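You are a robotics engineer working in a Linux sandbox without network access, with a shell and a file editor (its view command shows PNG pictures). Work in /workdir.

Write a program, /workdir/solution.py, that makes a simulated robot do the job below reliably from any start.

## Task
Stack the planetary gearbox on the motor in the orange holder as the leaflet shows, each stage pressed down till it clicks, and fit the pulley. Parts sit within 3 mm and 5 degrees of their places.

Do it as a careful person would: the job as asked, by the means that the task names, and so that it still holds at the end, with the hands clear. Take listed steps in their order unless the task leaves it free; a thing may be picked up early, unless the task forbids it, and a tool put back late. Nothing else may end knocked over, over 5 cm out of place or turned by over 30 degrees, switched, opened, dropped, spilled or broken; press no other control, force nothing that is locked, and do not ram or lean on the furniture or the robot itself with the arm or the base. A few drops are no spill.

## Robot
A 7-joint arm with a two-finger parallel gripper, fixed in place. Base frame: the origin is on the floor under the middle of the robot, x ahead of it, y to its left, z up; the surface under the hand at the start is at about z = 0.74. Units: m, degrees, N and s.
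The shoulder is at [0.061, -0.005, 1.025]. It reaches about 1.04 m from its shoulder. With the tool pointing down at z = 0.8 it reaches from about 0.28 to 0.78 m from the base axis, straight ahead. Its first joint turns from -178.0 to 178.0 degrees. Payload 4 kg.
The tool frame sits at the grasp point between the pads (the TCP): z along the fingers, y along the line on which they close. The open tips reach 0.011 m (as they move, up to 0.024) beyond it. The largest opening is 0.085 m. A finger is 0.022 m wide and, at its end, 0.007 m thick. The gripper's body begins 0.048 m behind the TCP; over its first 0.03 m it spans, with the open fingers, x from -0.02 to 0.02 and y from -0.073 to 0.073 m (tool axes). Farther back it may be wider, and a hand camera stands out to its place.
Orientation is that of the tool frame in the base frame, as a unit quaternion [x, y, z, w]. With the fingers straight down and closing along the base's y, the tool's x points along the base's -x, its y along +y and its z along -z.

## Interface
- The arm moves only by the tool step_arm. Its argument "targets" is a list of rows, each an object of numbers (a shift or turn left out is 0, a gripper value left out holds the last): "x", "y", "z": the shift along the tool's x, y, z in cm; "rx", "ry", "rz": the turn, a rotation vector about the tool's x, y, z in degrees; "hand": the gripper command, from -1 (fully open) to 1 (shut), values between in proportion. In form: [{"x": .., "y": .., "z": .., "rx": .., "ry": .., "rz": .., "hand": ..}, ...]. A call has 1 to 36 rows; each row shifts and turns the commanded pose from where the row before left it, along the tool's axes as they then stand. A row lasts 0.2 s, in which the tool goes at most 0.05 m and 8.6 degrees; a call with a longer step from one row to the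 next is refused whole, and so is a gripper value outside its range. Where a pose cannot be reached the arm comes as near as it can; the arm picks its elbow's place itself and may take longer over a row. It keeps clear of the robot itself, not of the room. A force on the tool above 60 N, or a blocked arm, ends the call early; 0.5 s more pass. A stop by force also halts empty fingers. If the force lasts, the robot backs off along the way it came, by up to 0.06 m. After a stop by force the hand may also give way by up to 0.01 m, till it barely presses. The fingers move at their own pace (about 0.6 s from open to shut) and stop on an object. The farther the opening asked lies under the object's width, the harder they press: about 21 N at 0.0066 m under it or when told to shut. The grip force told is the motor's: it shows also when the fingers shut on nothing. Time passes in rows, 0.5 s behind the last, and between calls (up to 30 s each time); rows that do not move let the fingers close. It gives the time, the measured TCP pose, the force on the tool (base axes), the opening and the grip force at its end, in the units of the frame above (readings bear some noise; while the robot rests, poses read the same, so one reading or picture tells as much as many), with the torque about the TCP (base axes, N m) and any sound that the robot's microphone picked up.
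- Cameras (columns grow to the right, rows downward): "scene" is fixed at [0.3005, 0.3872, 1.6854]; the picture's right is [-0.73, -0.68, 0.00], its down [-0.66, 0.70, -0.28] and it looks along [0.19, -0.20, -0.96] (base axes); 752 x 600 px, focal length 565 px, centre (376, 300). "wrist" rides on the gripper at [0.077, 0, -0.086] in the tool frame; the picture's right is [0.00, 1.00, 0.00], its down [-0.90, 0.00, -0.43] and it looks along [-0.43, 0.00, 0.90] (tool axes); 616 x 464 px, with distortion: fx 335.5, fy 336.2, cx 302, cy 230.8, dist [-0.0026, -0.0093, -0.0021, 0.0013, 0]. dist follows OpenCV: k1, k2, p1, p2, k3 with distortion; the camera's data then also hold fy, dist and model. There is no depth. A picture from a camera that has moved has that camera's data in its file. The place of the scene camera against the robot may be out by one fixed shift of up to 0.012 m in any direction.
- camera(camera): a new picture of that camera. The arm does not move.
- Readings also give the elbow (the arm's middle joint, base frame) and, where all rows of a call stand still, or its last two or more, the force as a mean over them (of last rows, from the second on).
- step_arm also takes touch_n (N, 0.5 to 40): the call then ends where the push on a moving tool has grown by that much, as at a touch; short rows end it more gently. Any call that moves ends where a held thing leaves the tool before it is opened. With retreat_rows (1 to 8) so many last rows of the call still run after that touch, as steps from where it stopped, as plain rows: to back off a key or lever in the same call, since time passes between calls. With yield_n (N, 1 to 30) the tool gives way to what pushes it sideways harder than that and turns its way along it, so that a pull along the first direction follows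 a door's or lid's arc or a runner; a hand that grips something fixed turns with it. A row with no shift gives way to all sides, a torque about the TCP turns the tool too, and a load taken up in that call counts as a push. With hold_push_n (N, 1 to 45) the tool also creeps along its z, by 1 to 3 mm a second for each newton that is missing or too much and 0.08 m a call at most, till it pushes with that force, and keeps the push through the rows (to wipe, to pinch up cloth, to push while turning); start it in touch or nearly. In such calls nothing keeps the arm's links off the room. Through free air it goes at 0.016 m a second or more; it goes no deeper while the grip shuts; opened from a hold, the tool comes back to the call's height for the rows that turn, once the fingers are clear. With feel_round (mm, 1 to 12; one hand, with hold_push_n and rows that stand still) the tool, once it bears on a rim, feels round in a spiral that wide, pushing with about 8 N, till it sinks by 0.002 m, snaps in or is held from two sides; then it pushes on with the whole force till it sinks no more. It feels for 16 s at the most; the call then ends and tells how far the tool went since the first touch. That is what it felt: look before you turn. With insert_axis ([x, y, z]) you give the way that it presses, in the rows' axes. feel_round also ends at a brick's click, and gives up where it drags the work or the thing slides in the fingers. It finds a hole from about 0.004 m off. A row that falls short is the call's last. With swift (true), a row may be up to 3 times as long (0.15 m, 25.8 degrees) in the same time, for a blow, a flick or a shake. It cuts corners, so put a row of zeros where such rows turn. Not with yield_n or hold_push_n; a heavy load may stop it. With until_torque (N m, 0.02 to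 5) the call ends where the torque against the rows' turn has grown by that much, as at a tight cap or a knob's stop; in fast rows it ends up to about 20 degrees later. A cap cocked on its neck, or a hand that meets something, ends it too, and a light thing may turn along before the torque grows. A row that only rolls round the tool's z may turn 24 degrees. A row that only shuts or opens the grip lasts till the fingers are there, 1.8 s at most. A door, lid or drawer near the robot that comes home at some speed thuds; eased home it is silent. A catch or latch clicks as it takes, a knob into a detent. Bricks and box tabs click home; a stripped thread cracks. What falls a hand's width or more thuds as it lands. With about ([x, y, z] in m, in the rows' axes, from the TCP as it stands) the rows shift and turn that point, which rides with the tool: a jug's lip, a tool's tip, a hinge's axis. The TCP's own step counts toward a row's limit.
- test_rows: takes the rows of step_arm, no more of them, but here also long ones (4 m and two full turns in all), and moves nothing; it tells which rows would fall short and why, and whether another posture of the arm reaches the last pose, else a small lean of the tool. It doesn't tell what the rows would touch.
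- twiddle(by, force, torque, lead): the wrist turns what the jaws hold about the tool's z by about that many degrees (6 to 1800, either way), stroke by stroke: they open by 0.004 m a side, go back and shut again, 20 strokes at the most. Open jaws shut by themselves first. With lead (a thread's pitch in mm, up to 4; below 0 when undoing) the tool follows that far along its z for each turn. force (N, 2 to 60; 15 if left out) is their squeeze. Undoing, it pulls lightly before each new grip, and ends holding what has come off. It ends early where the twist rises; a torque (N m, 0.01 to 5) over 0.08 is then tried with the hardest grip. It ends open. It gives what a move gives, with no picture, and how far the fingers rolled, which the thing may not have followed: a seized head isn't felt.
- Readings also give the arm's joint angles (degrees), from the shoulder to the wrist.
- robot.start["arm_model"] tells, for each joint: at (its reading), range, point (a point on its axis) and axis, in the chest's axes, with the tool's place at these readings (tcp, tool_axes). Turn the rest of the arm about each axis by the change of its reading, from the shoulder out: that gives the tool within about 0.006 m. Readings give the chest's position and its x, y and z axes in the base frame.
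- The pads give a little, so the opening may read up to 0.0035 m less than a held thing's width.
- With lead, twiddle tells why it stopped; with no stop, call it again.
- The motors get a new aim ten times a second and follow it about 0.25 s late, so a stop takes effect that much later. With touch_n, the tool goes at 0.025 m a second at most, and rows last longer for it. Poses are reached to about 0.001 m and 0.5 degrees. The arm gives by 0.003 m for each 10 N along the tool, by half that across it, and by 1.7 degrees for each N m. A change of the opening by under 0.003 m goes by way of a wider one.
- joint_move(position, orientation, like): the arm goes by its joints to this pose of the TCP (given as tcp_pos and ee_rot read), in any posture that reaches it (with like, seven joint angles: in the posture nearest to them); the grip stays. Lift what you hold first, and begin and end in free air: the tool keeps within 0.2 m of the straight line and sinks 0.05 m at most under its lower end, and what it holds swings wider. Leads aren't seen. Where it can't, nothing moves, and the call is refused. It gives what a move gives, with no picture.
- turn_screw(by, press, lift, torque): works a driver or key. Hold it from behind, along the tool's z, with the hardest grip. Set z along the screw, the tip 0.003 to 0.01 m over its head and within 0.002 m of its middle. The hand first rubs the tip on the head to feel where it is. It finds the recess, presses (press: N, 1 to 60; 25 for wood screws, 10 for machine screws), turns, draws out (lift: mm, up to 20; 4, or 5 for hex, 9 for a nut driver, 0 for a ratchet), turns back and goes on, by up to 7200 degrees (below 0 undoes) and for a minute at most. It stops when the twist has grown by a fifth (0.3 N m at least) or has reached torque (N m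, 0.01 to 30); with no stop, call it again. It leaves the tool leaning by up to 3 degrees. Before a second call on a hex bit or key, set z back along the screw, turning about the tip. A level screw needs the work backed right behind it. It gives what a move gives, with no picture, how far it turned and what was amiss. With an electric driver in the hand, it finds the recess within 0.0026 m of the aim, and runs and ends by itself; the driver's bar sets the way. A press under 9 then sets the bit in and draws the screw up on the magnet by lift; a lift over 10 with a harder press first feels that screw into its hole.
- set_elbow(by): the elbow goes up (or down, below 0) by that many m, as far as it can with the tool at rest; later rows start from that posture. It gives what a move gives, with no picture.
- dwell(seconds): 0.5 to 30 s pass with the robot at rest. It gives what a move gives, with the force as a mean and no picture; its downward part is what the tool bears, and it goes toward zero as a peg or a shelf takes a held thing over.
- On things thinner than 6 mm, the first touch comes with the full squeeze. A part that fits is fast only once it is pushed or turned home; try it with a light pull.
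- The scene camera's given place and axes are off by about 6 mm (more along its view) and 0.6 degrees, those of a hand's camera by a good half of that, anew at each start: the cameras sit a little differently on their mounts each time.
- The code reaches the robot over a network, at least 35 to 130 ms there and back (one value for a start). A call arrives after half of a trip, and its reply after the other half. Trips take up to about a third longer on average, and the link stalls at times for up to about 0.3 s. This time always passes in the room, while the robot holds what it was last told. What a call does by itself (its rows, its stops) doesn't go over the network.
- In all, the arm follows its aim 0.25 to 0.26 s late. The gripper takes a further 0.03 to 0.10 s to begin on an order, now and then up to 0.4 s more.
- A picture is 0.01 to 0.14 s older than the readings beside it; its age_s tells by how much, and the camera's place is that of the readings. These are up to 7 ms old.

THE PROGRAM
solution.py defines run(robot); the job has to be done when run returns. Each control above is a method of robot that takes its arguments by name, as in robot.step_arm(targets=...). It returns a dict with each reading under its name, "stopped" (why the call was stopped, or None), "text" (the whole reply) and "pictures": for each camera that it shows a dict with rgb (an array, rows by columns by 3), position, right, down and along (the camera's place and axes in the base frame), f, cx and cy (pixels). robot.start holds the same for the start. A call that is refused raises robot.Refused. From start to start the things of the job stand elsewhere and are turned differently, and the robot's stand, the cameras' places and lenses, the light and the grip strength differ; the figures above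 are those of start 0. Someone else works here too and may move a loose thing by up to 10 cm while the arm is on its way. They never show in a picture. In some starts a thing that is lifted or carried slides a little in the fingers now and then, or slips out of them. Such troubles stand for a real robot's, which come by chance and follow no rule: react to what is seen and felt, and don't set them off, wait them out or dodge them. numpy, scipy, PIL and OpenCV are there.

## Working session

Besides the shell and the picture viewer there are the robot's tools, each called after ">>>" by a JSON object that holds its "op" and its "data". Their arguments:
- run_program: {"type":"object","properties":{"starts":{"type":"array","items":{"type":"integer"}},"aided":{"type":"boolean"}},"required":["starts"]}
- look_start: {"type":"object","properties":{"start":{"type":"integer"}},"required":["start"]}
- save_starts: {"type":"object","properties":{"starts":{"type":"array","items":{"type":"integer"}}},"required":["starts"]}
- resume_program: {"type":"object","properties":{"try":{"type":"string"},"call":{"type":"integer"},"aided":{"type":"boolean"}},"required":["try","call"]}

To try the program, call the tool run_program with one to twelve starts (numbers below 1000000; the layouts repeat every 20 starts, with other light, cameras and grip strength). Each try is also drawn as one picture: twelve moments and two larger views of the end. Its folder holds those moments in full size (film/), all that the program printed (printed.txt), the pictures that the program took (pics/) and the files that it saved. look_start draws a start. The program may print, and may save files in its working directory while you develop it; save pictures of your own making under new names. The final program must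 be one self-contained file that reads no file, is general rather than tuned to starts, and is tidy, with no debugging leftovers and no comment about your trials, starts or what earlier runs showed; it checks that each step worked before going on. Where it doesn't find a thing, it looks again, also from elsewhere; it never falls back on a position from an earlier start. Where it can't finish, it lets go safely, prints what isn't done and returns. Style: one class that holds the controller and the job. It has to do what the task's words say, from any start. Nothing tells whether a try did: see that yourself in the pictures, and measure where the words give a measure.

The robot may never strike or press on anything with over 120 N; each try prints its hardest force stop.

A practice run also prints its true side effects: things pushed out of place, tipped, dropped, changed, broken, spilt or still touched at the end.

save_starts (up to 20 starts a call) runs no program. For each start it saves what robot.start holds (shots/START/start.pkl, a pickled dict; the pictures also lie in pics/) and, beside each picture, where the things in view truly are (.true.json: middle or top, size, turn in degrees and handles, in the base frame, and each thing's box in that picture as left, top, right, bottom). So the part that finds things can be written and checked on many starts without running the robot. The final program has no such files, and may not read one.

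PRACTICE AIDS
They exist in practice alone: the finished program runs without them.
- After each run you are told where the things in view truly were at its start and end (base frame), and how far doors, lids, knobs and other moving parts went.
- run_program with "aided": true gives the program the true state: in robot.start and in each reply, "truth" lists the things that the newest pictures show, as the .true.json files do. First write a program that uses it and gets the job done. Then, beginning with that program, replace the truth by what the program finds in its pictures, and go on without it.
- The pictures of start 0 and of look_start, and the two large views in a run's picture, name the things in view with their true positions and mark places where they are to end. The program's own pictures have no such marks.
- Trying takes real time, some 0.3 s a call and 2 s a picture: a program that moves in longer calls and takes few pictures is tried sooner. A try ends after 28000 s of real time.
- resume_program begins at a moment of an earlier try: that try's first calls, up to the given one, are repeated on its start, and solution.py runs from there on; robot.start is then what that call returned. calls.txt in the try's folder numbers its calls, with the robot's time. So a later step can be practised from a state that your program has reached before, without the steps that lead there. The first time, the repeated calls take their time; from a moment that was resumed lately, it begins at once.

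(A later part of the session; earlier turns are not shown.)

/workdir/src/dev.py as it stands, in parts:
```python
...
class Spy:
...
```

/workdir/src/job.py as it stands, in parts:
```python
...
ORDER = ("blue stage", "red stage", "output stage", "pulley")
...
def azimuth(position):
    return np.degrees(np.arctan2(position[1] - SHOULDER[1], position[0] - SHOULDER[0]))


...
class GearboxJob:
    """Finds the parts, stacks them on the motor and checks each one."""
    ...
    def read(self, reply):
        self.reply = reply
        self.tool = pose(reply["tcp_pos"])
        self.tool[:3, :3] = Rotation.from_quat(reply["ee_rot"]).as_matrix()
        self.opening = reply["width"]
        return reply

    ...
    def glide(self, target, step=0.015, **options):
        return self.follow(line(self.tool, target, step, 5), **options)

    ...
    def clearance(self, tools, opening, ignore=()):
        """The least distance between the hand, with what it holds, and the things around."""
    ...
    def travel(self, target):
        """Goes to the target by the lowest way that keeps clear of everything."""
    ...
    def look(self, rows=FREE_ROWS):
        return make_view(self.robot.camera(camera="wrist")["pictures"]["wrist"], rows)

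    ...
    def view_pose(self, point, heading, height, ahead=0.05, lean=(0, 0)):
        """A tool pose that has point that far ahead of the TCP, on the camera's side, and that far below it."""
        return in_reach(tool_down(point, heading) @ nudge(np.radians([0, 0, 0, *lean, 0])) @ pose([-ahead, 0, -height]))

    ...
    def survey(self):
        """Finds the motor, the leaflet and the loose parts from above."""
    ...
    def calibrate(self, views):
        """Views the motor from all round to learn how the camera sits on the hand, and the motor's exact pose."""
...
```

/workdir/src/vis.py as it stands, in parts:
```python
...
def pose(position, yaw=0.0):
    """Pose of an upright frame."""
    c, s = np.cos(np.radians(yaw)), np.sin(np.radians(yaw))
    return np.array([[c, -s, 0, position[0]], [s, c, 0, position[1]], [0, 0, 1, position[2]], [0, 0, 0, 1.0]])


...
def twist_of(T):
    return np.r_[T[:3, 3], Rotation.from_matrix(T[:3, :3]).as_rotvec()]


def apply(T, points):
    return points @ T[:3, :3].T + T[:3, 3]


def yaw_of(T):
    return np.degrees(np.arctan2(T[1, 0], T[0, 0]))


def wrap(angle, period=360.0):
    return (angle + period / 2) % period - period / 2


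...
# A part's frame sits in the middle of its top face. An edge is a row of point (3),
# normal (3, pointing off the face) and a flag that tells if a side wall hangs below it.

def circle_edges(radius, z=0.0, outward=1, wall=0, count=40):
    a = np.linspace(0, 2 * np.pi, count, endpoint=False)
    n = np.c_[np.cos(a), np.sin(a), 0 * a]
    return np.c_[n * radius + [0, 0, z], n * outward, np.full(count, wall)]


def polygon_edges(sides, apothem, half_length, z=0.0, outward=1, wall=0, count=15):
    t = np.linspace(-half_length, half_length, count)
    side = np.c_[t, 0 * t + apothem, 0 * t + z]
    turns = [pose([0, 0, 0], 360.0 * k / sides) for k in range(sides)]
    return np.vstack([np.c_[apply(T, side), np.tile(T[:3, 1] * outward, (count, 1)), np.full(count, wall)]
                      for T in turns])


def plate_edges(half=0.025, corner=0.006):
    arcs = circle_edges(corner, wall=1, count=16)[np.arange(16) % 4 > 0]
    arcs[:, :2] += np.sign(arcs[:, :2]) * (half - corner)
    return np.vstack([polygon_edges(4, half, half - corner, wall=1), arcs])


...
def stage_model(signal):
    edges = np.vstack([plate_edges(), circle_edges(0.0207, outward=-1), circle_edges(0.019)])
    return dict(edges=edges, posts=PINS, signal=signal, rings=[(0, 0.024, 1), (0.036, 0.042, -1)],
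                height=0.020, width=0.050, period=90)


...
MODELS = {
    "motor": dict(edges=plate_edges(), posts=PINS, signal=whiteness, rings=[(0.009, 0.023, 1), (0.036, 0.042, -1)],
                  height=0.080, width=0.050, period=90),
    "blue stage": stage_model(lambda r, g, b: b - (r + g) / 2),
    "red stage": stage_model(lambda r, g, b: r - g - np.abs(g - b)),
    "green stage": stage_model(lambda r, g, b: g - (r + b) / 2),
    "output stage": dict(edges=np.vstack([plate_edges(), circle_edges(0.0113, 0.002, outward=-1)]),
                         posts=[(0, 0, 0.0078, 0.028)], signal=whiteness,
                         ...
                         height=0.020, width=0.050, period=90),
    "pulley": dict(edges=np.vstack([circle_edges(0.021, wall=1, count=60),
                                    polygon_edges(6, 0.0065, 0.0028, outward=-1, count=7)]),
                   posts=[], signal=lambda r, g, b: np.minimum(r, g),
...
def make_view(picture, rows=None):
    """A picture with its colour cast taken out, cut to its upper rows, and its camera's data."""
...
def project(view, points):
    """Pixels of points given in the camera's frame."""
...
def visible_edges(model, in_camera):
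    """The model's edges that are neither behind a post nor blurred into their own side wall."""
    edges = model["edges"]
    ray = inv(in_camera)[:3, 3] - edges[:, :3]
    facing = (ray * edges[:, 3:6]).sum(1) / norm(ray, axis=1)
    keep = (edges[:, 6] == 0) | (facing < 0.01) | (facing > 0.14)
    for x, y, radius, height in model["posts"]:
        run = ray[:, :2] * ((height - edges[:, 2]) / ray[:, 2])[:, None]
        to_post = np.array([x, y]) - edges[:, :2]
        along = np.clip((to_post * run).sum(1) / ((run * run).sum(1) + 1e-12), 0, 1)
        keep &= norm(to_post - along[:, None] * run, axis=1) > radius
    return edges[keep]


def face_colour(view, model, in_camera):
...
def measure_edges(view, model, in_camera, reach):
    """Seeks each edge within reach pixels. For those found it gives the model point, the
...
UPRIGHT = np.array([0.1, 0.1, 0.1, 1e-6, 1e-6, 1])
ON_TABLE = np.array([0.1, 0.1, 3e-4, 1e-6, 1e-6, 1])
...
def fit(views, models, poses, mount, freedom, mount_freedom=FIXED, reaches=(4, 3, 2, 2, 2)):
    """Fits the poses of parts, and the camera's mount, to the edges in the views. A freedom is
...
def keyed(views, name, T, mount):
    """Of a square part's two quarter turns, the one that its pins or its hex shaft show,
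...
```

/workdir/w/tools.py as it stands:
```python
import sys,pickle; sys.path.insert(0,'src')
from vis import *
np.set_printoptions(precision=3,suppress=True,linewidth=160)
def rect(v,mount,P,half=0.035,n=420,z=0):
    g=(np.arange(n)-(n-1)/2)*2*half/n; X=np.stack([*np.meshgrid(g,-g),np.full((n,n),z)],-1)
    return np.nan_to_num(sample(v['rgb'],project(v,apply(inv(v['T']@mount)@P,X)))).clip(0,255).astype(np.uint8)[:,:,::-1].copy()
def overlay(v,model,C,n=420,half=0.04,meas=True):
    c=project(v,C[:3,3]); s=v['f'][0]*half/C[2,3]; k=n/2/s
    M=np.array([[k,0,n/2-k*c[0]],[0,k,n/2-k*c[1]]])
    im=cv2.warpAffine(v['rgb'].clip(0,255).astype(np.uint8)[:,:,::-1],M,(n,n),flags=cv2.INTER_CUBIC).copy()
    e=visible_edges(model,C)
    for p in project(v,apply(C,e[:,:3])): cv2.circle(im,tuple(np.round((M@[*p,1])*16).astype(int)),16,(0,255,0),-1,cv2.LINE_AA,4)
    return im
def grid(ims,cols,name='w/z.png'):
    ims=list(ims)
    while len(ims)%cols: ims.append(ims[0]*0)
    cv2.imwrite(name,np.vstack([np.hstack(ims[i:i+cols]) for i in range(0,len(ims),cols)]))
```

```bash
cd /workdir && cat > w/u.py <<'E'
import sys; sys.path.insert(0,'w')
from tools import *
np.set_printoptions(precision=2)
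L=pickle.load(open('runs/005_start9/log.pkl','rb'))
m=L[14][1]['mount']; table=0.7397
ims=[]
for name,idx in (('blue stage',(10,11,12,13)),('red stage',(18,19,20,21)),('output stage',(26,27,28,29))):
  T0=L[idx[2]][1]['parts'][name].copy(); print(name,T0[:3,3]*1000,yaw_of(T0))
  for i in idx:
    r=L[i][1]; v=make_view(r['pictures']['wrist'],272 if i in idx[:2] else None)
    for fr,tag in ((ON_TABLE,'tab'),(UPRIGHT,'upr'),(np.array([.1,.1,.1,1,1,1]),'free')):
        (T,),_,sh=fit([v],[MODELS[name]],[T0],m,fr,reaches=(6,4,3,2,2,2))
        R=r['tool'][:3,:3].T@T0[:3,:3]; e=twist_of(inv(T0)@T)
        print(i,tag,R@e[:3]*1000,R@e[3:]*57.3,sh)
    if i==idx[2]:
        (T,),_,sh=fit([v],[MODELS[name]],[T0],m,ON_TABLE,reaches=(6,4,3,2,2,2))
        im=rect(v,m,T,0.03,900)
        for p in MODELS[name]['edges']:
            cv2.circle(im,(int((449.5+p[0]*15000)*16),int((449.5-p[1]*15000)*16)),24,(0,255,0),-1,cv2.LINE_AA,4)
        ims.append(im)
grid(ims[:2],2)
E
python3 w/u.py
```

```text
blue stage [476.54 -32.35 759.66] 99.37757191047069
10 tab [ 0.36 -0.13  0.29] [ 0.   -0.    0.15] [[0.97]]
10 upr [ 0.34 -0.13  0.52] [ 0.   -0.    0.19] [[0.97]]
10 free [ 0.28 -0.21  0.35] [-1.14  1.13  0.08] [[0.99]]
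11 tab [-0.02 -0.    0.04] [ 0.    0.   -0.01] [[0.97]]
11 upr [-0.05 -0.01  0.11] [ 0.    0.   -0.01] [[0.95]]
11 free [-0.05 -0.02 -0.05] [-0.15  0.47 -0.02] [[0.94]]
12 tab [-0.7   0.21  0.14] [ 0.    0.   -0.04] [[0.86]]
12 upr [-0.75  0.21  0.18] [ 0.    0.   -0.01] [[0.87]]
12 free [-0.77  0.24  0.42] [ 0.01 -0.78 -0.04] [[0.86]]
13 tab [-1.62 -0.73  0.25] [-0.    0.   -0.33] [[0.83]]
13 upr [-1.68 -0.72  0.33] [-0.    0.   -0.27] [[0.83]]
13 free [-1.78 -0.71  0.55] [-0.06 -0.89 -0.41] [[0.8]]
red stage [ 240.25 -311.72  759.42] 64.53037090185809
18 tab [ 0.55 -0.1   0.09] [0.   0.   0.26] [[0.97]]
18 upr [ 0.54 -0.09  0.15] [0.   0.   0.25] [[0.97]]
18 free [ 0.52 -0.05  0.05] [0.79 0.63 0.24] [[0.95]]
19 tab [-0.05  0.01  0.13] [ 0.   -0.   -0.02] [[0.93]]
19 upr [-0.09  0.01  0.23] [ 0.   -0.   -0.01] [[0.95]]
19 free [-0.09  0.04  0.45] [ 0.27 -0.91  0.13] [[0.95]]
20 tab [-0.46  0.06 -0.1 ] [ 0.   -0.    0.14] [[0.91]]
20 upr [-0.45  0.06 -0.12] [ 0.   -0.    0.14] [[0.91]]
20 free [-0.57  0.09  0.11] [ 0.16 -0.65  0.24] [[0.92]]
21 tab [-0.54 -0.43 -0.01] [ 0.   0.  -0.6] [[0.84]]
21 upr [-0.54 -0.43 -0.01] [ 0.   0.  -0.6] [[0.84]]
21 free [-0.63 -0.44  0.21] [-0.05 -0.81 -0.46] [[0.91]]
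output stage [ 319.61 -353.24  760.02] 61.911281159685736
26 tab [ 0.1   0.09 -0.45] [-0.   -0.   -0.05] [[1.]]
26 upr [ 0.12  0.08 -1.  ] [-0.   -0.   -0.03] [[1.]]
26 free [ 0.11  0.08 -1.16] [-0.12  0.62 -0.03] [[1.]]
27 tab [ 0.05 -0.01 -0.17] [-0.    0.    0.01] [[1.]]
27 upr [ 0.14 -0.02 -0.49] [-0.    0.    0.01] [[1.]]
27 free [ 0.24 -0.03 -0.82] [0.08 0.6  0.02] [[1.]]
28 tab [-0.08  0.15 -0.23] [-0.    0.    0.17] [[0.84]]
28 upr [ 0.1   0.13 -0.48] [-0.   0.   0.2] [[0.84]]
28 free [ 0.16  0.12 -0.55] [-0.15  0.28  0.16] [[0.86]]
29 tab [-0.27  0.15 -0.11] [ 0.   -0.   -0.08] [[0.76]]
29 upr [-0.17  0.14 -0.25] [ 0.   -0.   -0.06] [[0.78]]
29 free [-0.25  0.15 -0.04] [-0.1  -0.64  0.09] [[0.82]]
```

View /workdir/w/z.png

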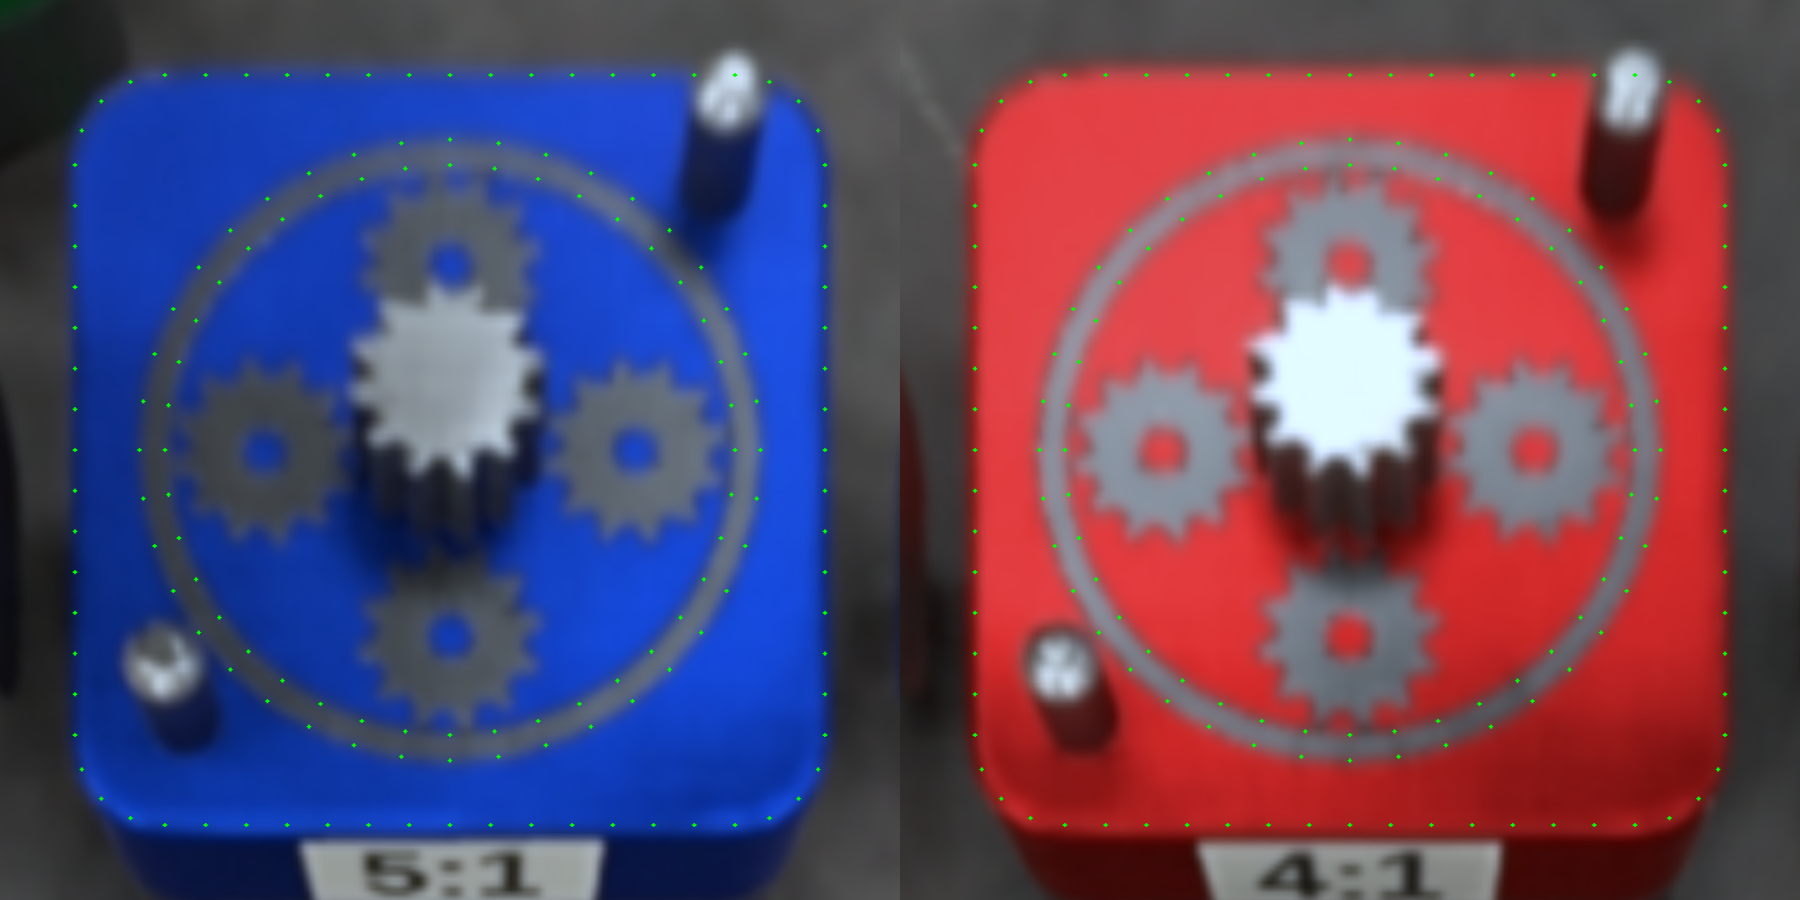

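```bash
cd /workdir && cat > w/u.py <<'E'
import sys; sys.path.insert(0,'w')
from tools import *
np.set_printoptions(precision=2)
L=pickle.load(open('runs/005_start9/log.pkl','rb'))
m=L[14][1]['mount']; table=0.7397
def holes(): return np.vstack([circle_edges(0.0015,outward=1,count=10)+[x,y,0,0,0,0,0] for x,y in ((.0125,0),(-.0125,0),(0,.0125),(0,-.0125))])
for name,idx in (('blue stage',range(13)),('red stage',list(range(12))+[17,18,19,20]),('green stage',range(len(L)))):
  T0=L[10][1]['parts'][name].copy(); T0[2,3]=table+0.02; print(name,T0[:3,3]*1000,yaw_of(T0))
  ring=dict(MODELS[name],edges=np.vstack([circle_edges(0.0207, outward=-1,count=60), circle_edges(0.019,count=60)]))
  plate=dict(MODELS[name],edges=plate_edges())
  for i in idx:
    r=L[i][1]; v=make_view(r['pictures']['wrist'],272 if i not in (12,20) else None)
    (T,),_,sh=fit([v],[MODELS[name]],[T0],m,np.array([.1,.1,1e-7,1e-7,1e-7,1]),reaches=(6,4,3,2,2,2))
    if sh[0,0]<0.7: continue
    cam=(v['T']@m)[:3,3]-T0[:3,3]; px=project(v,(inv(v['T']@m)@T0)[:3,3])
    out=[i,'cam',cam*1000,'px',px.round()]
    for mod in (ring,plate):
        (T2,),_,sh=fit([v],[mod],[T],m,np.array([.1,.1,1e-7,1e-7,1e-7,1e-7]),reaches=(2,2))
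        out+=[(T2-T0)[:2,3]*1000]
    print(*out)
E
python3 w/u.py
```

```text
blue stage [476.82 -31.65 759.7 ] 9.38011039669116
0 cam [ -38.73 -277.14  418.82] px [122. 193.] [-0.38  0.33] [-0.22 -0.06]
10 cam [ 18.17   7.52 159.12] px [311. 113.] [-0.1  -0.53] [ 0.14 -0.49]
11 cam [ 52.83  11.68 143.21] px [308. 202.] [-0.45 -0.65] [-0.12 -0.7 ]
12 cam [71.65 13.91 93.11] px [309. 305.] [-0.83 -0.97] [-0.37 -0.88]
red stage [ 240.67 -312.14  759.7 ] 64.35425196529569
0 cam [197.41   3.35 418.82] px [400. 194.] [-0.55  0.17] [-0.28  0.2 ]
1 cam [141.66 -25.82 419.81] px [424.  94.] [-0.5  -0.12] [-0.24  0.07]
2 cam [211.27  64.06 417.41] px [320. 242.] [-0.42  0.53] [-0.44  0.42]
3 cam [159.39  87.34 208.23] px [ 91. 236.] [-0.55 -0.43] [-0.26 -0.04]
6 cam [224.43  15.55 222.86] px [477. 212.] [-0.91 -0.04] [-0.57 -0.2 ]
18 cam [ 18.68  -4.46 157.61] px [311. 115.] [-0.02  0.26] [0.21 0.25]
19 cam [ 49.58 -19.96 144.42] px [310. 198.] [-0.5   0.37] [-0.24  0.37]
20 cam [ 67.28 -28.26  92.91] px [313. 304.] [-0.8   0.45] [-0.51  0.43]
green stage [431.04 -97.65 759.7 ] 36.74439391476676
0 cam [   7.05 -211.14  418.82] px [182. 188.] [-0.19 -0.2 ] [-0.12 -0.13]
2 cam [  20.9  -150.43  417.41] px [165.  63.] [-0.37 -0.16] [-0.31 -0.05]
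5 cam [   2.49 -154.28  198.32] px [ 31. 111.] [0.47 0.39] [0.29 0.18]
6 cam [  34.06 -198.94  222.86] px [125. 186.] [-0.1   0.29] [0.02 0.06]
9 cam [ -64.27 -164.97  197.12] px [522. 236.] [ 0.25 -0.04] [-0.13 -0.1 ]
10 cam [ 63.95  73.52 159.12] px [420. 225.] [-0.15 -1.11] [ 0.27 -0.9 ]
22 cam [ -10.68 -164.38  222.57] px [136. 239.] [-0.07  0.03] [-0.19 -0.19]
```

```bash
cd /workdir && cat > src/exp3.py <<'E'
import sys
def run(robot):
    spy = Spy(robot); j = GearboxJob(spy); spy.job = j
    try:
        views = j.survey(); print('joints', j.reply['joint angles'], list(j.parts))
        j.calibrate(views)
        for name in ('motor',) + ORDER:
            T = j.motor if name == 'motor' else j.parts[name]
            heads = sorted([yaw_of(T) + k * 90 for k in range(4)], key=lambda h: wrap(h - azimuth(T[:3, 3])))
            for h in heads:
                if abs(wrap(h - azimuth(T[:3, 3]))) > 140: continue
                for height, ahead in ((0.06, 0.077), (0.045, 0.02), (0.006, 0.0)):
                    target = j.view_pose(T[:3, 3], h, height, ahead)
                    if j.clearance([target], j.opening, [name, 'stack'] if name == 'motor' else [name]) < 0.006: print('skip', name, h, height); continue
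                    if height < 0.01:
                        j.glide(pose([0, 0, 0.035]) @ target); j.glide(target, 0.008)
                    else: j.travel(target)
                    j.look(None); spy.log[-1][1]['target'] = name
                    if height < 0.01: j.glide(pose([0, 0, 0.045]) @ target)
    except Exception: traceback.print_exc(file=sys.stdout)
    pickle.dump(spy.log, open('log.pkl', 'wb'))
E
cat src/vis.py src/job.py src/dev.py src/exp3.py > solution.py
```

```text
(no output)
```

>>> {"op": "run_program", "data": {"starts": [9,2,13], "aided": true}}

```text
start 9: the program ran to its end; ended at 200 s after 128 calls; force stops 0; side effects: none; picture: runs/008_start9/film.png
truly, at the start (base frame, m): toothed pulley middle [0.38, -0.153, 0.749], turned -84.0 degrees; blue gear stage middle [0.477, -0.033, 0.753], turned -81.0 degrees; red gear stage middle [0.241, -0.313, 0.753], turned -116.0 degrees; output stage middle [0.32, -0.354, 0.764], turned -118.0 degrees; green gear stage middle [0.431, -0.099, 0.753], turned -143.0 degrees; arm motor middle [0.403, -0.248, 0.785], turned -135.0 degrees; planetary gearbox leaflet middle [0.52, -0.38, 0.873], turned -134.0 degrees
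truly, at the end (base frame, m): toothed pulley middle [0.38, -0.153, 0.749], turned -84.0 degrees; blue gear stage middle [0.477, -0.033, 0.753], turned -81.0 degrees; red gear stage middle [0.241, -0.313, 0.753], turned -116.0 degrees; output stage middle [0.32, -0.354, 0.764], turned -118.0 degrees; arm motor middle [0.403, -0.248, 0.785], turned -135.0 degrees; green gear stage middle [0.431, -0.099, 0.753], turned -143.0 degrees; planetary gearbox leaflet middle [0.52, -0.38, 0.873], turned -134.0 degrees
joints [-62.5, 16.8, -31.6, 81.4, 9.0, 84.4, 41.7] ['blue stage', 'red stage', 'output stage', 'pulley', 'green stage']
calib [-2.78  3.63 -0.91 -3.51  0.29  0.27] 0.7393171110071259 1107.4380294418538 [0.77 0.85 0.74 0.85 1.   0.86 0.89 0.78 0.73 0.95]
skip pulley 216.2382419422127 0.006
skip pulley 306.2382419422127 0.006
skip pulley 36.238241942212724 0.045
skip pulley 36.238241942212724 0.006

start 2: the program ran to its end; ended at 194 s after 119 calls; force stops 0; side effects: none; picture: runs/008_start2/film.png
truly, at the start (base frame, m): toothed pulley middle [0.437, -0.513, 0.749], turned -24.0 degrees; blue gear stage middle [0.362, -0.533, 0.753], turned -3.0 degrees; red gear stage middle [0.18, -0.538, 0.753], turned 43.0 degrees; output stage middle [0.083, -0.501, 0.764], turned -151.0 degrees; arm motor middle [0.26, -0.51, 0.785], turned -180.0 degrees; planetary gearbox leaflet middle [0.24, -0.685, 0.873], turned -180.0 degrees
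truly, at the end (base frame, m): toothed pulley middle [0.437, -0.513, 0.749], turned -24.0 degrees; blue gear stage middle [0.362, -0.533, 0.753], turned -3.0 degrees; red gear stage middle [0.18, -0.538, 0.753], turned 43.0 degrees; output stage middle [0.083, -0.501, 0.764], turned -151.0 degrees; green gear stage middle [0.385, -0.425, 0.753], turned 172.0 degrees; arm motor middle [0.26, -0.51, 0.785], turned -180.0 degrees; planetary gearbox leaflet middle [0.24, -0.685, 0.873], turned -180.0 degrees
joints [-70.4, 32.3, -9.2, 54.9, 4.9, 93.0, 46.9] ['blue stage', 'red stage', 'output stage', 'pulley', 'green stage']
calib [ 1.65 -0.05  3.43 -2.14  5.9  -3.31] 0.7399398141204699 1381.8797852702899 [0.77 0.83 0.84 0.83 1.   0.83 0.98 0.88 0.83 0.95]
skip blue stage 267.352846418002 0.045
skip blue stage 267.352846418002 0.006
skip blue stage -2.647153581998014 0.06
skip red stage 222.7617349324733 0.06
skip red stage 312.7617349324733 0.045
skip red stage 312.7617349324733 0.006
skip red stage 42.76173493247332 0.06
skip pulley 306.6842731781004 0.006

start 13: the program ran to its end; ended at 204 s after 129 calls; force stops 0; side effects: none; picture: runs/008_start13/film.png
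truly, at the start (base frame, m): toothed pulley middle [0.658, -0.094, 0.749], turned -68.0 degrees; blue gear stage middle [0.422, -0.413, 0.753], turned 22.0 degrees; red gear stage middle [0.307, -0.433, 0.753], turned -180.0 degrees; output stage middle [0.405, -0.244, 0.764], turned -135.0 degrees; arm motor middle [0.509, -0.283, 0.785], turned -135.0 degrees
truly, at the end (base frame, m): toothed pulley middle [0.658, -0.094, 0.749], turned -68.0 degrees; output stage middle [0.405, -0.244, 0.764], turned -135.0 degrees; green gear stage middle [0.537, -0.134, 0.753], turned -143.0 degrees; arm motor middle [0.509, -0.283, 0.785], turned -135.0 degrees; planetary gearbox leaflet middle [0.63, -0.427, 0.873], turned -135.0 degrees
joints [-36.3, 31.3, -9.1, 56.5, 4.7, 92.5, 46.8] ['blue stage', 'red stage', 'output stage', 'pulley', 'green stage']
calib [-0.3  -2.12  1.42 -3.62  5.66 -2.88] 0.739669967607037 2051.764040389848 [0.81 0.79 0.85 0.76 1.   1.   0.91 0.86 0.79 0.95]
skip blue stage 291.9675890438488 0.006
skip output stage 225.30436667714162 0.006
skip output stage 45.30436667714163 0.006
```

```bash
cd /workdir && cat > w/ba1.py <<'E'
import sys; sys.path.insert(0,'w')
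from tools import *
np.set_printoptions(precision=2,linewidth=200)
def cat(name,p,facing):
    r=np.hypot(p[0],p[1])
    if name=='pulley': return 'pul_hex' if r<0.01 else ('pul_sil' if facing<0.01 else 'pul_near')
    k={'motor':'mot','output stage':'out'}.get(name,'stg')
    if r>0.024: return k+('_sil' if facing<0.01 else '_near')
    if k=='out': return 'out_ring'
    return 'ring_o' if r>0.02 else 'ring_i'
for run in sys.argv[1:]:
    L=pickle.load(open('runs/%s/log.pkl'%run,'rb')); last=L[-1][1]; m=last['mount']; table=last['table']
    P=dict(last['parts'],motor=last['motor']); P.pop('green stage')
    for n in P: P[n][2,3]=table+MODELS[n]['height']
    obs=[]
    for i,(tag,r) in enumerate(L):
        v=make_view(r['pictures']['wrist'],None if 'target' in r else 272)
        for n in ([r['target']] if 'target' in r else ['motor'] if i>=3 else []):
            (T,),_,sh=fit([v],[MODELS[n]],[P[n]],m,ON_TABLE,reaches=(5,3,2))
            if sh[0,0]<0.6: continue
            C=inv(v['T']@m)@T
            pts,slopes,offs,_=measure_edges(v,MODELS[n],C,2)
            C0=inv(v['T']@m)@P[n]
            offs=offs+(slopes*(apply(C,pts)-apply(C0,pts))).sum(1)
            E=MODELS[n]['edges']; nor=np.array([E[np.argmin(norm(E[:,:3]-p,axis=1)),3:6] for p in pts])
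            ray=inv(C)[:3,3]-pts; facing=(ray*nor).sum(1)/norm(ray,axis=1)
            obs.append((i,n,C0,pts,nor,slopes,offs,facing))
    keys={}
    def K(k): return keys.setdefault(k,len(keys))
    rows=[];y=[];lab=[]
    for i,n,C,pts,nor,slopes,offs,facing in obs:
        loc=slopes@C[:3,:3]; pc=apply(C,pts)
        for p,nn,s,l,q,o,f in zip(pts,nor,slopes,loc,pc,offs,facing):
            c=cat(n,p,f); d={K(n+' x'):l[0],K(n+' y'):l[1],K(n+' yaw'):np.cross(p,l)[2]*17.45,K(c+' dr'):l@nn,K(c+' dz'):l[2],K('swell '+n):1000}
            for k,val in enumerate(np.r_[s,np.cross(q,s)]): d[K('mount%d'%k)]=-val
            if 'F' in run or True:
                u=s[:2]*q[2]/335.5; d[K('f')]=(u@q[:2]/q[2])*1000; 
            for k in range(3): d[K(('cam',i,k))]=s[k]
            rows.append(d); y.append(o); lab.append(c)
    A=np.zeros((len(rows),len(keys)))
    for a,d in zip(A,rows):
        for k,val in d.items(): a[k]=val/1000
    y=np.array(y); names=list(keys)
    sig=np.array([0.1 if isinstance(k,tuple) else 1e-4 if k=='f' else 0.3 if 'swell' in k else 1e-3 if k=='mot_sil dz' else 5 for k in names])
    x=np.zeros(len(keys))
    for _ in range(10):
        w=1/(1+((y-A@x)/0.3)**2)/0.3**2*0.3
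        H=(A.T*w)@A+np.diag(1/sig**2); x=np.linalg.solve(H,(A.T*w)@y)
    sd=np.sqrt(np.diag(np.linalg.inv(H))); res=y-A@x; lab=np.array(lab)
    print(run,'table',table,'views',len(obs))
    for c in sorted(set(lab)): print('  %-9s dr %.2f+-%.2f dz %.2f+-%.2f  mad %.2f'%(c,x[keys[c+' dr']],sd[keys[c+' dr']],x[keys[c+' dz']],sd[keys[c+' dz']],np.median(abs(res[lab==c]))))
    print('  ',{k:round(x[keys[k]],2) for k in names if isinstance(k,str) and ('swell' in k or 'mount' in k or k=='f' or 'motor' in k)})
    print('   cam scatter',np.array([x[keys[k]] for k in names if isinstance(k,tuple)]).reshape(-1,3).std(0))
E
python3 w/ba1.py 008_start9 008_start2 008_start13
```

```text
008_start9 table 0.7393171110071259 views 47
  mot_near  dr -0.20+-0.12 dz -0.68+-0.23  mad 0.15
  mot_sil   dr -0.17+-0.07 dz 0.00+-0.00  mad 0.25
  out_near  dr -0.07+-0.12 dz -0.24+-0.24  mad 0.14
  out_ring  dr -0.09+-0.08 dz 0.92+-0.14  mad 0.11
  out_sil   dr -0.02+-0.08 dz -0.02+-0.15  mad 0.17
  pul_hex   dr 0.22+-0.09 dz 0.27+-0.25  mad 0.15
  pul_near  dr -0.09+-0.39 dz 0.50+-1.79  mad 0.16
  pul_sil   dr -0.09+-0.10 dz 0.85+-0.28  mad 0.20
  ring_i    dr -0.45+-0.05 dz 0.11+-0.12  mad 0.14
  ring_o    dr 0.38+-0.05 dz 0.17+-0.12  mad 0.11
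  stg_near  dr -0.10+-0.07 dz -0.48+-0.18  mad 0.13
  stg_sil   dr -0.03+-0.05 dz 0.01+-0.12  mad 0.24
   {'motor x': np.float64(-0.05), 'motor y': np.float64(-0.05), 'motor yaw': np.float64(-0.11), 'swell motor': np.float64(0.11), 'mount0': np.float64(-0.3), 'mount1': np.float64(-0.42), 'mount2': np.float64(0.95), 'mount3': np.float64(-0.25), 'mount4': np.float64(1.39), 'mount5': np.float64(1.6), 'f': np.float64(0.0), 'swell blue stage': np.float64(-0.16), 'swell red stage': np.float64(-0.11), 'swell output stage': np.float64(0.01), 'swell pulley': np.float64(0.01)}
   cam scatter [0.09 0.09 0.05]
008_start2 table 0.7399398141204699 views 44
  mot_near  dr -0.26+-0.11 dz -0.89+-0.19  mad 0.14
  mot_sil   dr -0.13+-0.06 dz 0.00+-0.00  mad 0.22
  out_near  dr -0.07+-0.11 dz -0.60+-0.21  mad 0.16
  out_ring  dr -0.07+-0.08 dz 0.79+-0.14  mad 0.13
  out_sil   dr 0.00+-0.08 dz -0.15+-0.14  mad 0.17
  pul_hex   dr 0.16+-0.08 dz 0.04+-0.14  mad 0.24
  pul_near  dr -0.15+-0.11 dz -0.01+-0.23  mad 0.15
  pul_sil   dr 0.02+-0.07 dz 0.05+-0.14  mad 0.18
  ring_i    dr -0.46+-0.05 dz 0.26+-0.12  mad 0.17
  ring_o    dr 0.41+-0.05 dz 0.21+-0.12  mad 0.13
  stg_near  dr -0.27+-0.08 dz -0.60+-0.19  mad 0.17
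  stg_sil   dr -0.09+-0.05 dz 0.10+-0.12  mad 0.22
   {'motor x': np.float64(-0.02), 'motor y': np.float64(0.03), 'motor yaw': np.float64(-0.21), 'swell motor': np.float64(0.02), 'mount0': np.float64(-0.0), 'mount1': np.float64(-0.26), 'mount2': np.float64(0.87), 'mount3': np.float64(0.02), 'mount4': np.float64(-0.8), 'mount5': np.float64(3.59), 'f': np.float64(0.0), 'swell blue stage': np.float64(-0.17), 'swell red stage': np.float64(-0.11), 'swell output stage': np.float64(-0.13), 'swell pulley': np.float64(-0.12)}
   cam scatter [0.09 0.1  0.05]
008_start13 table 0.739669967607037 views 48
  mot_near  dr -0.29+-0.12 dz -0.56+-0.18  mad 0.09
  mot_sil   dr -0.25+-0.07 dz 0.00+-0.00  mad 0.23
  out_near  dr -0.19+-0.13 dz -0.54+-0.28  mad 0.08
  out_ring  dr -0.17+-0.08 dz 0.92+-0.16  mad 0.11
  out_sil   dr -0.10+-0.08 dz -0.03+-0.17  mad 0.12
  pul_hex   dr 0.26+-0.07 dz 0.02+-0.12  mad 0.19
  pul_near  dr -0.06+-0.11 dz -0.23+-0.21  mad 0.15
  pul_sil   dr 0.15+-0.07 dz 0.08+-0.13  mad 0.15
  ring_i    dr -0.34+-0.05 dz 0.38+-0.11  mad 0.15
  ring_o    dr 0.54+-0.05 dz 0.33+-0.11  mad 0.13
  stg_near  dr -0.14+-0.07 dz -0.37+-0.16  mad 0.15
  stg_sil   dr -0.03+-0.05 dz 0.22+-0.11  mad 0.35
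   {'motor x': np.float64(-0.06), 'motor y': np.float64(-0.03), 'motor yaw': np.float64(0.16), 'swell motor': np.float64(0.29), 'mount0': np.float64(-0.26), 'mount1': np.float64(-0.19), 'mount2': np.float64(0.67), 'mount3': np.float64(0.3), 'mount4': np.float64(1.47), 'mount5': np.float64(-0.66), 'f': np.float64(0.0), 'swell blue stage': np.float64(-0.47), 'swell red stage': np.float64(-0.36), 'swell output stage': np.float64(0.11), 'swell pulley': np.float64(-0.35)}
   cam scatter [0.09 0.09 0.04]
```

```bash
cd /workdir && python3 - <<'E'
s=open('src/vis.py').read()
s=s.replace("""# normal (3, pointing off the face) and a flag that tells if a side wall hangs below it.""","""# normal (3, pointing off the face) and, where a side wall hangs below it, how much lower
# its rounding makes it look from that side.""")
s=s.replace("""def plate_edges(half=0.025, corner=0.006):
    arcs = circle_edges(corner, wall=1, count=16)""","""def plate_edges(half=0.0249, corner=0.006, wall=0.0006):
    arcs = circle_edges(corner, wall=wall, count=16)""").replace("half - corner, wall=1), arcs","half - corner, wall=wall), arcs")
s=s.replace("circle_edges(0.0207, outward=-1), circle_edges(0.019)]","circle_edges(0.0203, 0.0002, outward=-1), circle_edges(0.0186, 0.0002)]")
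s=s.replace("circle_edges(0.0113, 0.002, outward=-1)","circle_edges(0.0114, 0.0029, outward=-1)")
s=s.replace("circle_edges(0.021, wall=1, count=60)","circle_edges(0.021, wall=0.0002, count=60)").replace("polygon_edges(6, 0.0065, 0.0028","polygon_edges(6, 0.0063, 0.0028")
s=s.replace("""    return edges[keep]

""","""    edges = edges - np.outer(edges[:, 6] * (facing > 0.14), [0, 0, 1, 0, 0, 0, 0])
    return edges[keep]

""")
open('src/vis.py','w').write(s)
E
cat > w/u.py <<'E'
import sys; sys.path.insert(0,'w')
from tools import *
np.set_printoptions(precision=2)
for run in sys.argv[1:]:
    L=pickle.load(open('runs/%s/log.pkl'%run,'rb')); last=L[-1][1]; m=last['mount']
    P=dict(motor=last['motor'],**last['parts']); names=list(P)
    V=[make_view(r['pictures']['wrist'],272) for _,r in L[:10]]
    Q,m1,_=fit(V,[MODELS[n] for n in names],list(P.values()),np.eye(4),UPRIGHT,np.r_[[0.004] * 3, [0.007] * 3], (12, 8, 6, 4, 3, 2, 2, 2))
    V=[make_view(r['pictures']['wrist'],None if 'target' in r else 272) for _,r in L]
    R,m2,_=fit(V,[MODELS[n] for n in names],Q,m1,UPRIGHT,np.r_[[0.004] * 3, [0.007] * 3], (2, 2,2))
    print(run,twist_of(m1)*1000,twist_of(m2)*1000,'z',[round((T[2,3]-MODELS[n]['height'])*1000,2) for n,T in zip(names,Q)],[round((T[2,3]-MODELS[n]['height'])*1000,2) for n,T in zip(names,R)],(R[0]-Q[0])[:3,3]*1000)
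    table=Q[0][2,3]-0.08; R=dict(zip(names,R)); out={}
    for v,(_,r) in zip(V,L):
        if 'target' not in r: continue
        n=r['target']; T0=R[n].copy(); T0[2,3]=table+MODELS[n]['height']; loc=(inv(r['tool'])@T0)[:3,3]
        kind='grasp' if loc[2]<0.012 else 'top' if loc[0]>0.06 else 'mid'
        fr=np.array([.1,.1,.1,1,1,1]) if kind=='grasp' else ON_TABLE
        (T,),_,sh=fit([v],[MODELS[n]],[T0],m1,fr)
        Rr=r['tool'][:3,:3].T@T0[:3,:3]; e=twist_of(inv(T0)@T)
        out.setdefault((n,kind),[]).append(np.r_[Rr@e[:3]*1000,Rr@e[3:]*57.3,sh[0,0]])
    for k in sorted(out): print('  %-24s'%(k,),np.mean(out[k],0),np.std(out[k],0),len(out[k]))
E
python3 w/u.py 008_start9 008_start2 008_start13
```

```text
008_start9 [-2.8   3.69 -0.58 -3.22  0.24  0.73] [-2.81  3.39 -0.51 -4.21 -0.27  1.82] z [np.float64(739.69), np.float64(740.1), np.float64(740.13), np.float64(739.66), np.float64(739.29), np.float64(739.71)] [np.float64(739.9), np.float64(739.78), np.float64(740.08), np.float64(739.94), np.float64(739.9), np.float64(739.82)] [-0.01 -0.06  0.21]
  ('blue stage', 'grasp')  [-0.16  0.23 -0.13  0.1  -0.13 -0.03  0.97] [0.09 0.13 0.08 0.22 0.29 0.24 0.01] 3
  ('blue stage', 'mid')    [-0.09  0.11 -0.37 -0.   -0.   -0.08  1.  ] [0.13 0.06 0.15 0.   0.   0.06 0.  ] 3
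  ('blue stage', 'top')    [-0.07 -0.01 -0.38  0.   -0.   -0.04  0.81] [0.01 0.05 0.08 0.   0.   0.11 0.03] 3
  ('motor', 'grasp')       [-0.05  0.16 -0.57 -0.15  0.28 -0.16  0.89] [0.29 0.03 0.55 0.13 0.37 0.13 0.06] 3
  ('motor', 'mid')         [-0.24 -0.02 -0.03 -0.    0.   -0.1   0.89] [0.06 0.08 0.03 0.   0.   0.06 0.03] 3
  ('motor', 'top')         [ 0.07  0.02 -0.08  0.    0.   -0.08  0.62] [0.21 0.04 0.05 0.   0.   0.06 0.02] 3
  ('output stage', 'grasp') [-0.09  0.07 -0.47 -0.07  0.23 -0.03  0.99] [0.12 0.12 0.31 0.11 0.35 0.1  0.01] 3
  ('output stage', 'mid')  [-0.2   0.04 -0.31 -0.   -0.   -0.09  0.99] [0.06 0.05 0.07 0.   0.   0.07 0.01] 3
  ('output stage', 'top')  [-0.07  0.08 -0.38  0.   -0.   -0.01  0.82] [0.08 0.06 0.03 0.   0.   0.05 0.01] 3
  ('pulley', 'mid')        [-0.35  0.11 -0.24  0.   -0.   -0.37  0.99] [0.04 0.1  0.11 0.   0.   0.2  0.  ] 2
  ('pulley', 'top')        [-0.05 -0.11 -0.18 -0.   -0.   -0.16  0.91] [0.14 0.05 0.11 0.   0.   0.15 0.02] 3
  ('red stage', 'grasp')   [-0.15  0.11 -0.43 -0.06 -0.03 -0.01  0.98] [0.37 0.11 0.33 0.1  0.42 0.01 0.02] 3
  ('red stage', 'mid')     [-0.22  0.02 -0.29 -0.   -0.    0.01  1.  ] [0.1  0.19 0.08 0.   0.   0.1  0.  ] 3
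  ('red stage', 'top')     [-0.17  0.06 -0.16 -0.   -0.   -0.03  0.82] [0.03 0.17 0.1  0.   0.   0.09 0.03] 3
008_start2 [ 1.6  -0.23  4.09 -2.35  6.63 -5.  ] [ 1.8  -0.48  4.4  -2.77  4.    0.6 ] z [np.float64(740.04), np.float64(740.24), np.float64(740.0), np.float64(740.03), np.float64(740.23), np.float64(740.19)] [np.float64(739.79), np.float64(739.73), np.float64(739.81), np.float64(739.74), np.float64(739.86), np.float64(739.72)] [-0.02  0.04 -0.25]
  ('blue stage', 'grasp')  [ 0.07  0.23 -0.36  0.01  0.17 -0.35  0.99] [0.07 0.07 0.01 0.06 0.04 0.16 0.01] 2
  ('blue stage', 'mid')    [-0.35 -0.1   0.05 -0.   -0.   -0.33  1.  ] [0.3  0.06 0.03 0.   0.   0.03 0.  ] 2
  ('blue stage', 'top')    [-0.22 -0.03  0.16  0.   -0.   -0.4   0.86] [0.15 0.13 0.01 0.   0.   0.03 0.02] 2
  ('motor', 'grasp')       [ 0.02  0.33 -0.2   0.04  0.18 -0.31  0.92] [0.23 0.11 0.25 0.11 0.46 0.15 0.04] 3
  ('motor', 'mid')         [-0.13  0.14  0.01 -0.   -0.   -0.32  0.9 ] [0.16 0.09 0.04 0.   0.   0.08 0.05] 3
  ('motor', 'top')         [ 0.16 -0.22 -0.04  0.    0.   -0.37  0.63] [0.12 0.11 0.01 0.   0.   0.03 0.02] 3
  ('output stage', 'grasp') [-0.03  0.36 -0.16 -0.13  0.02 -0.36  0.99] [0.22 0.08 0.2  0.02 0.29 0.06 0.01] 3
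  ('output stage', 'mid')  [ 0.07  0.14 -0.07 -0.   -0.   -0.4   1.  ] [0.1  0.07 0.03 0.   0.   0.11 0.  ] 3
  ('output stage', 'top')  [-0.05 -0.26 -0.21  0.    0.   -0.34  0.81] [0.12 0.13 0.1  0.   0.   0.04 0.01] 3
  ('pulley', 'grasp')      [ 0.02  0.27 -0.27 -0.34 -0.18 -0.1   0.94] [0.05 0.06 0.07 0.24 0.07 0.3  0.06] 2
  ('pulley', 'mid')        [-0.16  0.08 -0.13  0.    0.   -0.26  1.  ] [0.11 0.12 0.09 0.   0.   0.55 0.  ] 3
  ('pulley', 'top')        [ 0.03 -0.27 -0.03  0.    0.   -0.65  0.92] [0.08 0.07 0.2  0.   0.   0.1  0.03] 3
  ('red stage', 'grasp')   [-0.15  0.29 -0.1   0.15 -0.04 -0.28  0.98] [0.02 0.08 0.07 0.04 0.02 0.07 0.01] 2
  ('red stage', 'mid')     [ 0.1   0.2  -0.11 -0.    0.   -0.26  1.  ] [0.03 0.04 0.31 0.   0.   0.02 0.  ] 2
  ('red stage', 'top')     [-0.11 -0.18 -0.04 -0.    0.   -0.52  0.77] [0. 0. 0. 0. 0. 0. 0.] 1
008_start13 [-0.26 -2.17  2.03 -3.39  5.02 -0.93] [-0.49 -2.34  2.   -3.9   6.64 -3.62] z [np.float64(739.84), np.float64(740.2), np.float64(739.76), np.float64(740.05), np.float64(739.81), np.float64(739.71)] [np.float64(739.88), np.float64(739.84), np.float64(739.84), np.float64(739.99), np.float64(739.88), np.float64(739.82)] [-0.02 -0.11  0.04]
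  ('blue stage', 'grasp')  [-0.22 -0.05 -0.35  0.16  0.36  0.26  0.99] [0.12 0.21 0.03 0.08 0.06 0.03 0.  ] 2
  ('blue stage', 'mid')    [-0.22  0.02  0.1  -0.   -0.    0.07  0.99] [0.07 0.16 0.08 0.   0.   0.19 0.01] 3
  ('blue stage', 'top')    [-0.22  0.1   0.21  0.    0.    0.12  0.88] [0.02 0.07 0.04 0.   0.   0.07 0.02] 3
  ('motor', 'grasp')       [-0.25  0.09  0.07  0.1   0.08  0.28  0.9 ] [0.38 0.21 0.37 0.17 0.41 0.17 0.04] 3
  ('motor', 'mid')         [-0.17  0.04  0.05  0.    0.    0.12  0.85] [0.13 0.1  0.02 0.   0.   0.04 0.02] 3
  ('motor', 'top')         [-0.02  0.14 -0.   -0.   -0.    0.14  0.63] [0.18 0.   0.04 0.   0.   0.04 0.03] 3
  ('output stage', 'grasp') [-0.32 -0.14  0.08 -0.09 -0.17  0.1   1.  ] [0. 0. 0. 0. 0. 0. 0.] 1
  ('output stage', 'mid')  [-0.03  0.01 -0.14  0.   -0.    0.15  1.  ] [0.02 0.04 0.08 0.   0.   0.04 0.  ] 3
  ('output stage', 'top')  [-0.09  0.17 -0.12  0.    0.    0.22  0.84] [0.04 0.1  0.02 0.   0.   0.03 0.01] 3
  ('pulley', 'grasp')      [ 0.3  -0.03 -0.49  0.05  0.3   0.19  0.98] [0.04 0.03 0.01 0.16 0.06 0.15 0.01] 3
  ('pulley', 'mid')        [-0.16  0.01 -0.13 -0.   -0.    0.26  0.99] [0.03 0.08 0.05 0.   0.   0.3  0.01] 3
  ('pulley', 'top')        [-0.12  0.28  0.01  0.   -0.   -0.15  0.99] [0.12 0.08 0.06 0.   0.   0.14 0.01] 3
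  ('red stage', 'grasp')   [-0.25 -0.14  0.09 -0.05 -0.07  0.13  1.  ] [0.4  0.12 0.4  0.14 0.51 0.13 0.  ] 3
  ('red stage', 'mid')     [-0.09  0.11  0.1   0.    0.    0.22  0.98] [0.04 0.17 0.08 0.   0.   0.11 0.01] 3
  ('red stage', 'top')     [-0.03  0.19  0.26 -0.    0.    0.33  0.86] [0.11 0.07 0.12 0.   0.   0.16 0.01] 3
```

```bash
cd /workdir && cat > w/u.py <<'E'
import sys; sys.path.insert(0,'w')
from tools import *
np.set_printoptions(precision=2)
ims=[]
for run in sys.argv[1:]:
    L=pickle.load(open('runs/%s/log.pkl'%run,'rb')); last=L[-1][1]; m=last['mount']
    tr=[x for _,r in L for x in r['truth'] if x['name']=='output stage'][0]
    T=last['parts']['output stage'].copy(); T[2,3]=0.76
    k=round(wrap(tr['yaw']-yaw_of(T))/90); T=T@pose([0,0,0],90*k); row=[]
    for _,r in L:
        if r.get('target')!='output stage': continue
        v=make_view(r['pictures']['wrist'])
        (T1,),_,sh=fit([v],[MODELS['output stage']],[T],m,ON_TABLE)
        T2,ratio=keyed([v],'output stage',T1,m)
        im=rect(v,m,T1,0.012,240,0.028)
        cv2.putText(im,'%d %.2f'%(round(wrap(yaw_of(T2)-yaw_of(T1))),ratio),(3,16),0,0.55,(0,0,255),2)
        row.append(im)
    ims+=(row+[row[0]*0]*8)[:8]
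grid(ims,8)
E
python3 w/u.py 008_start9 008_start2 008_start13
```

```text
(no output)
```

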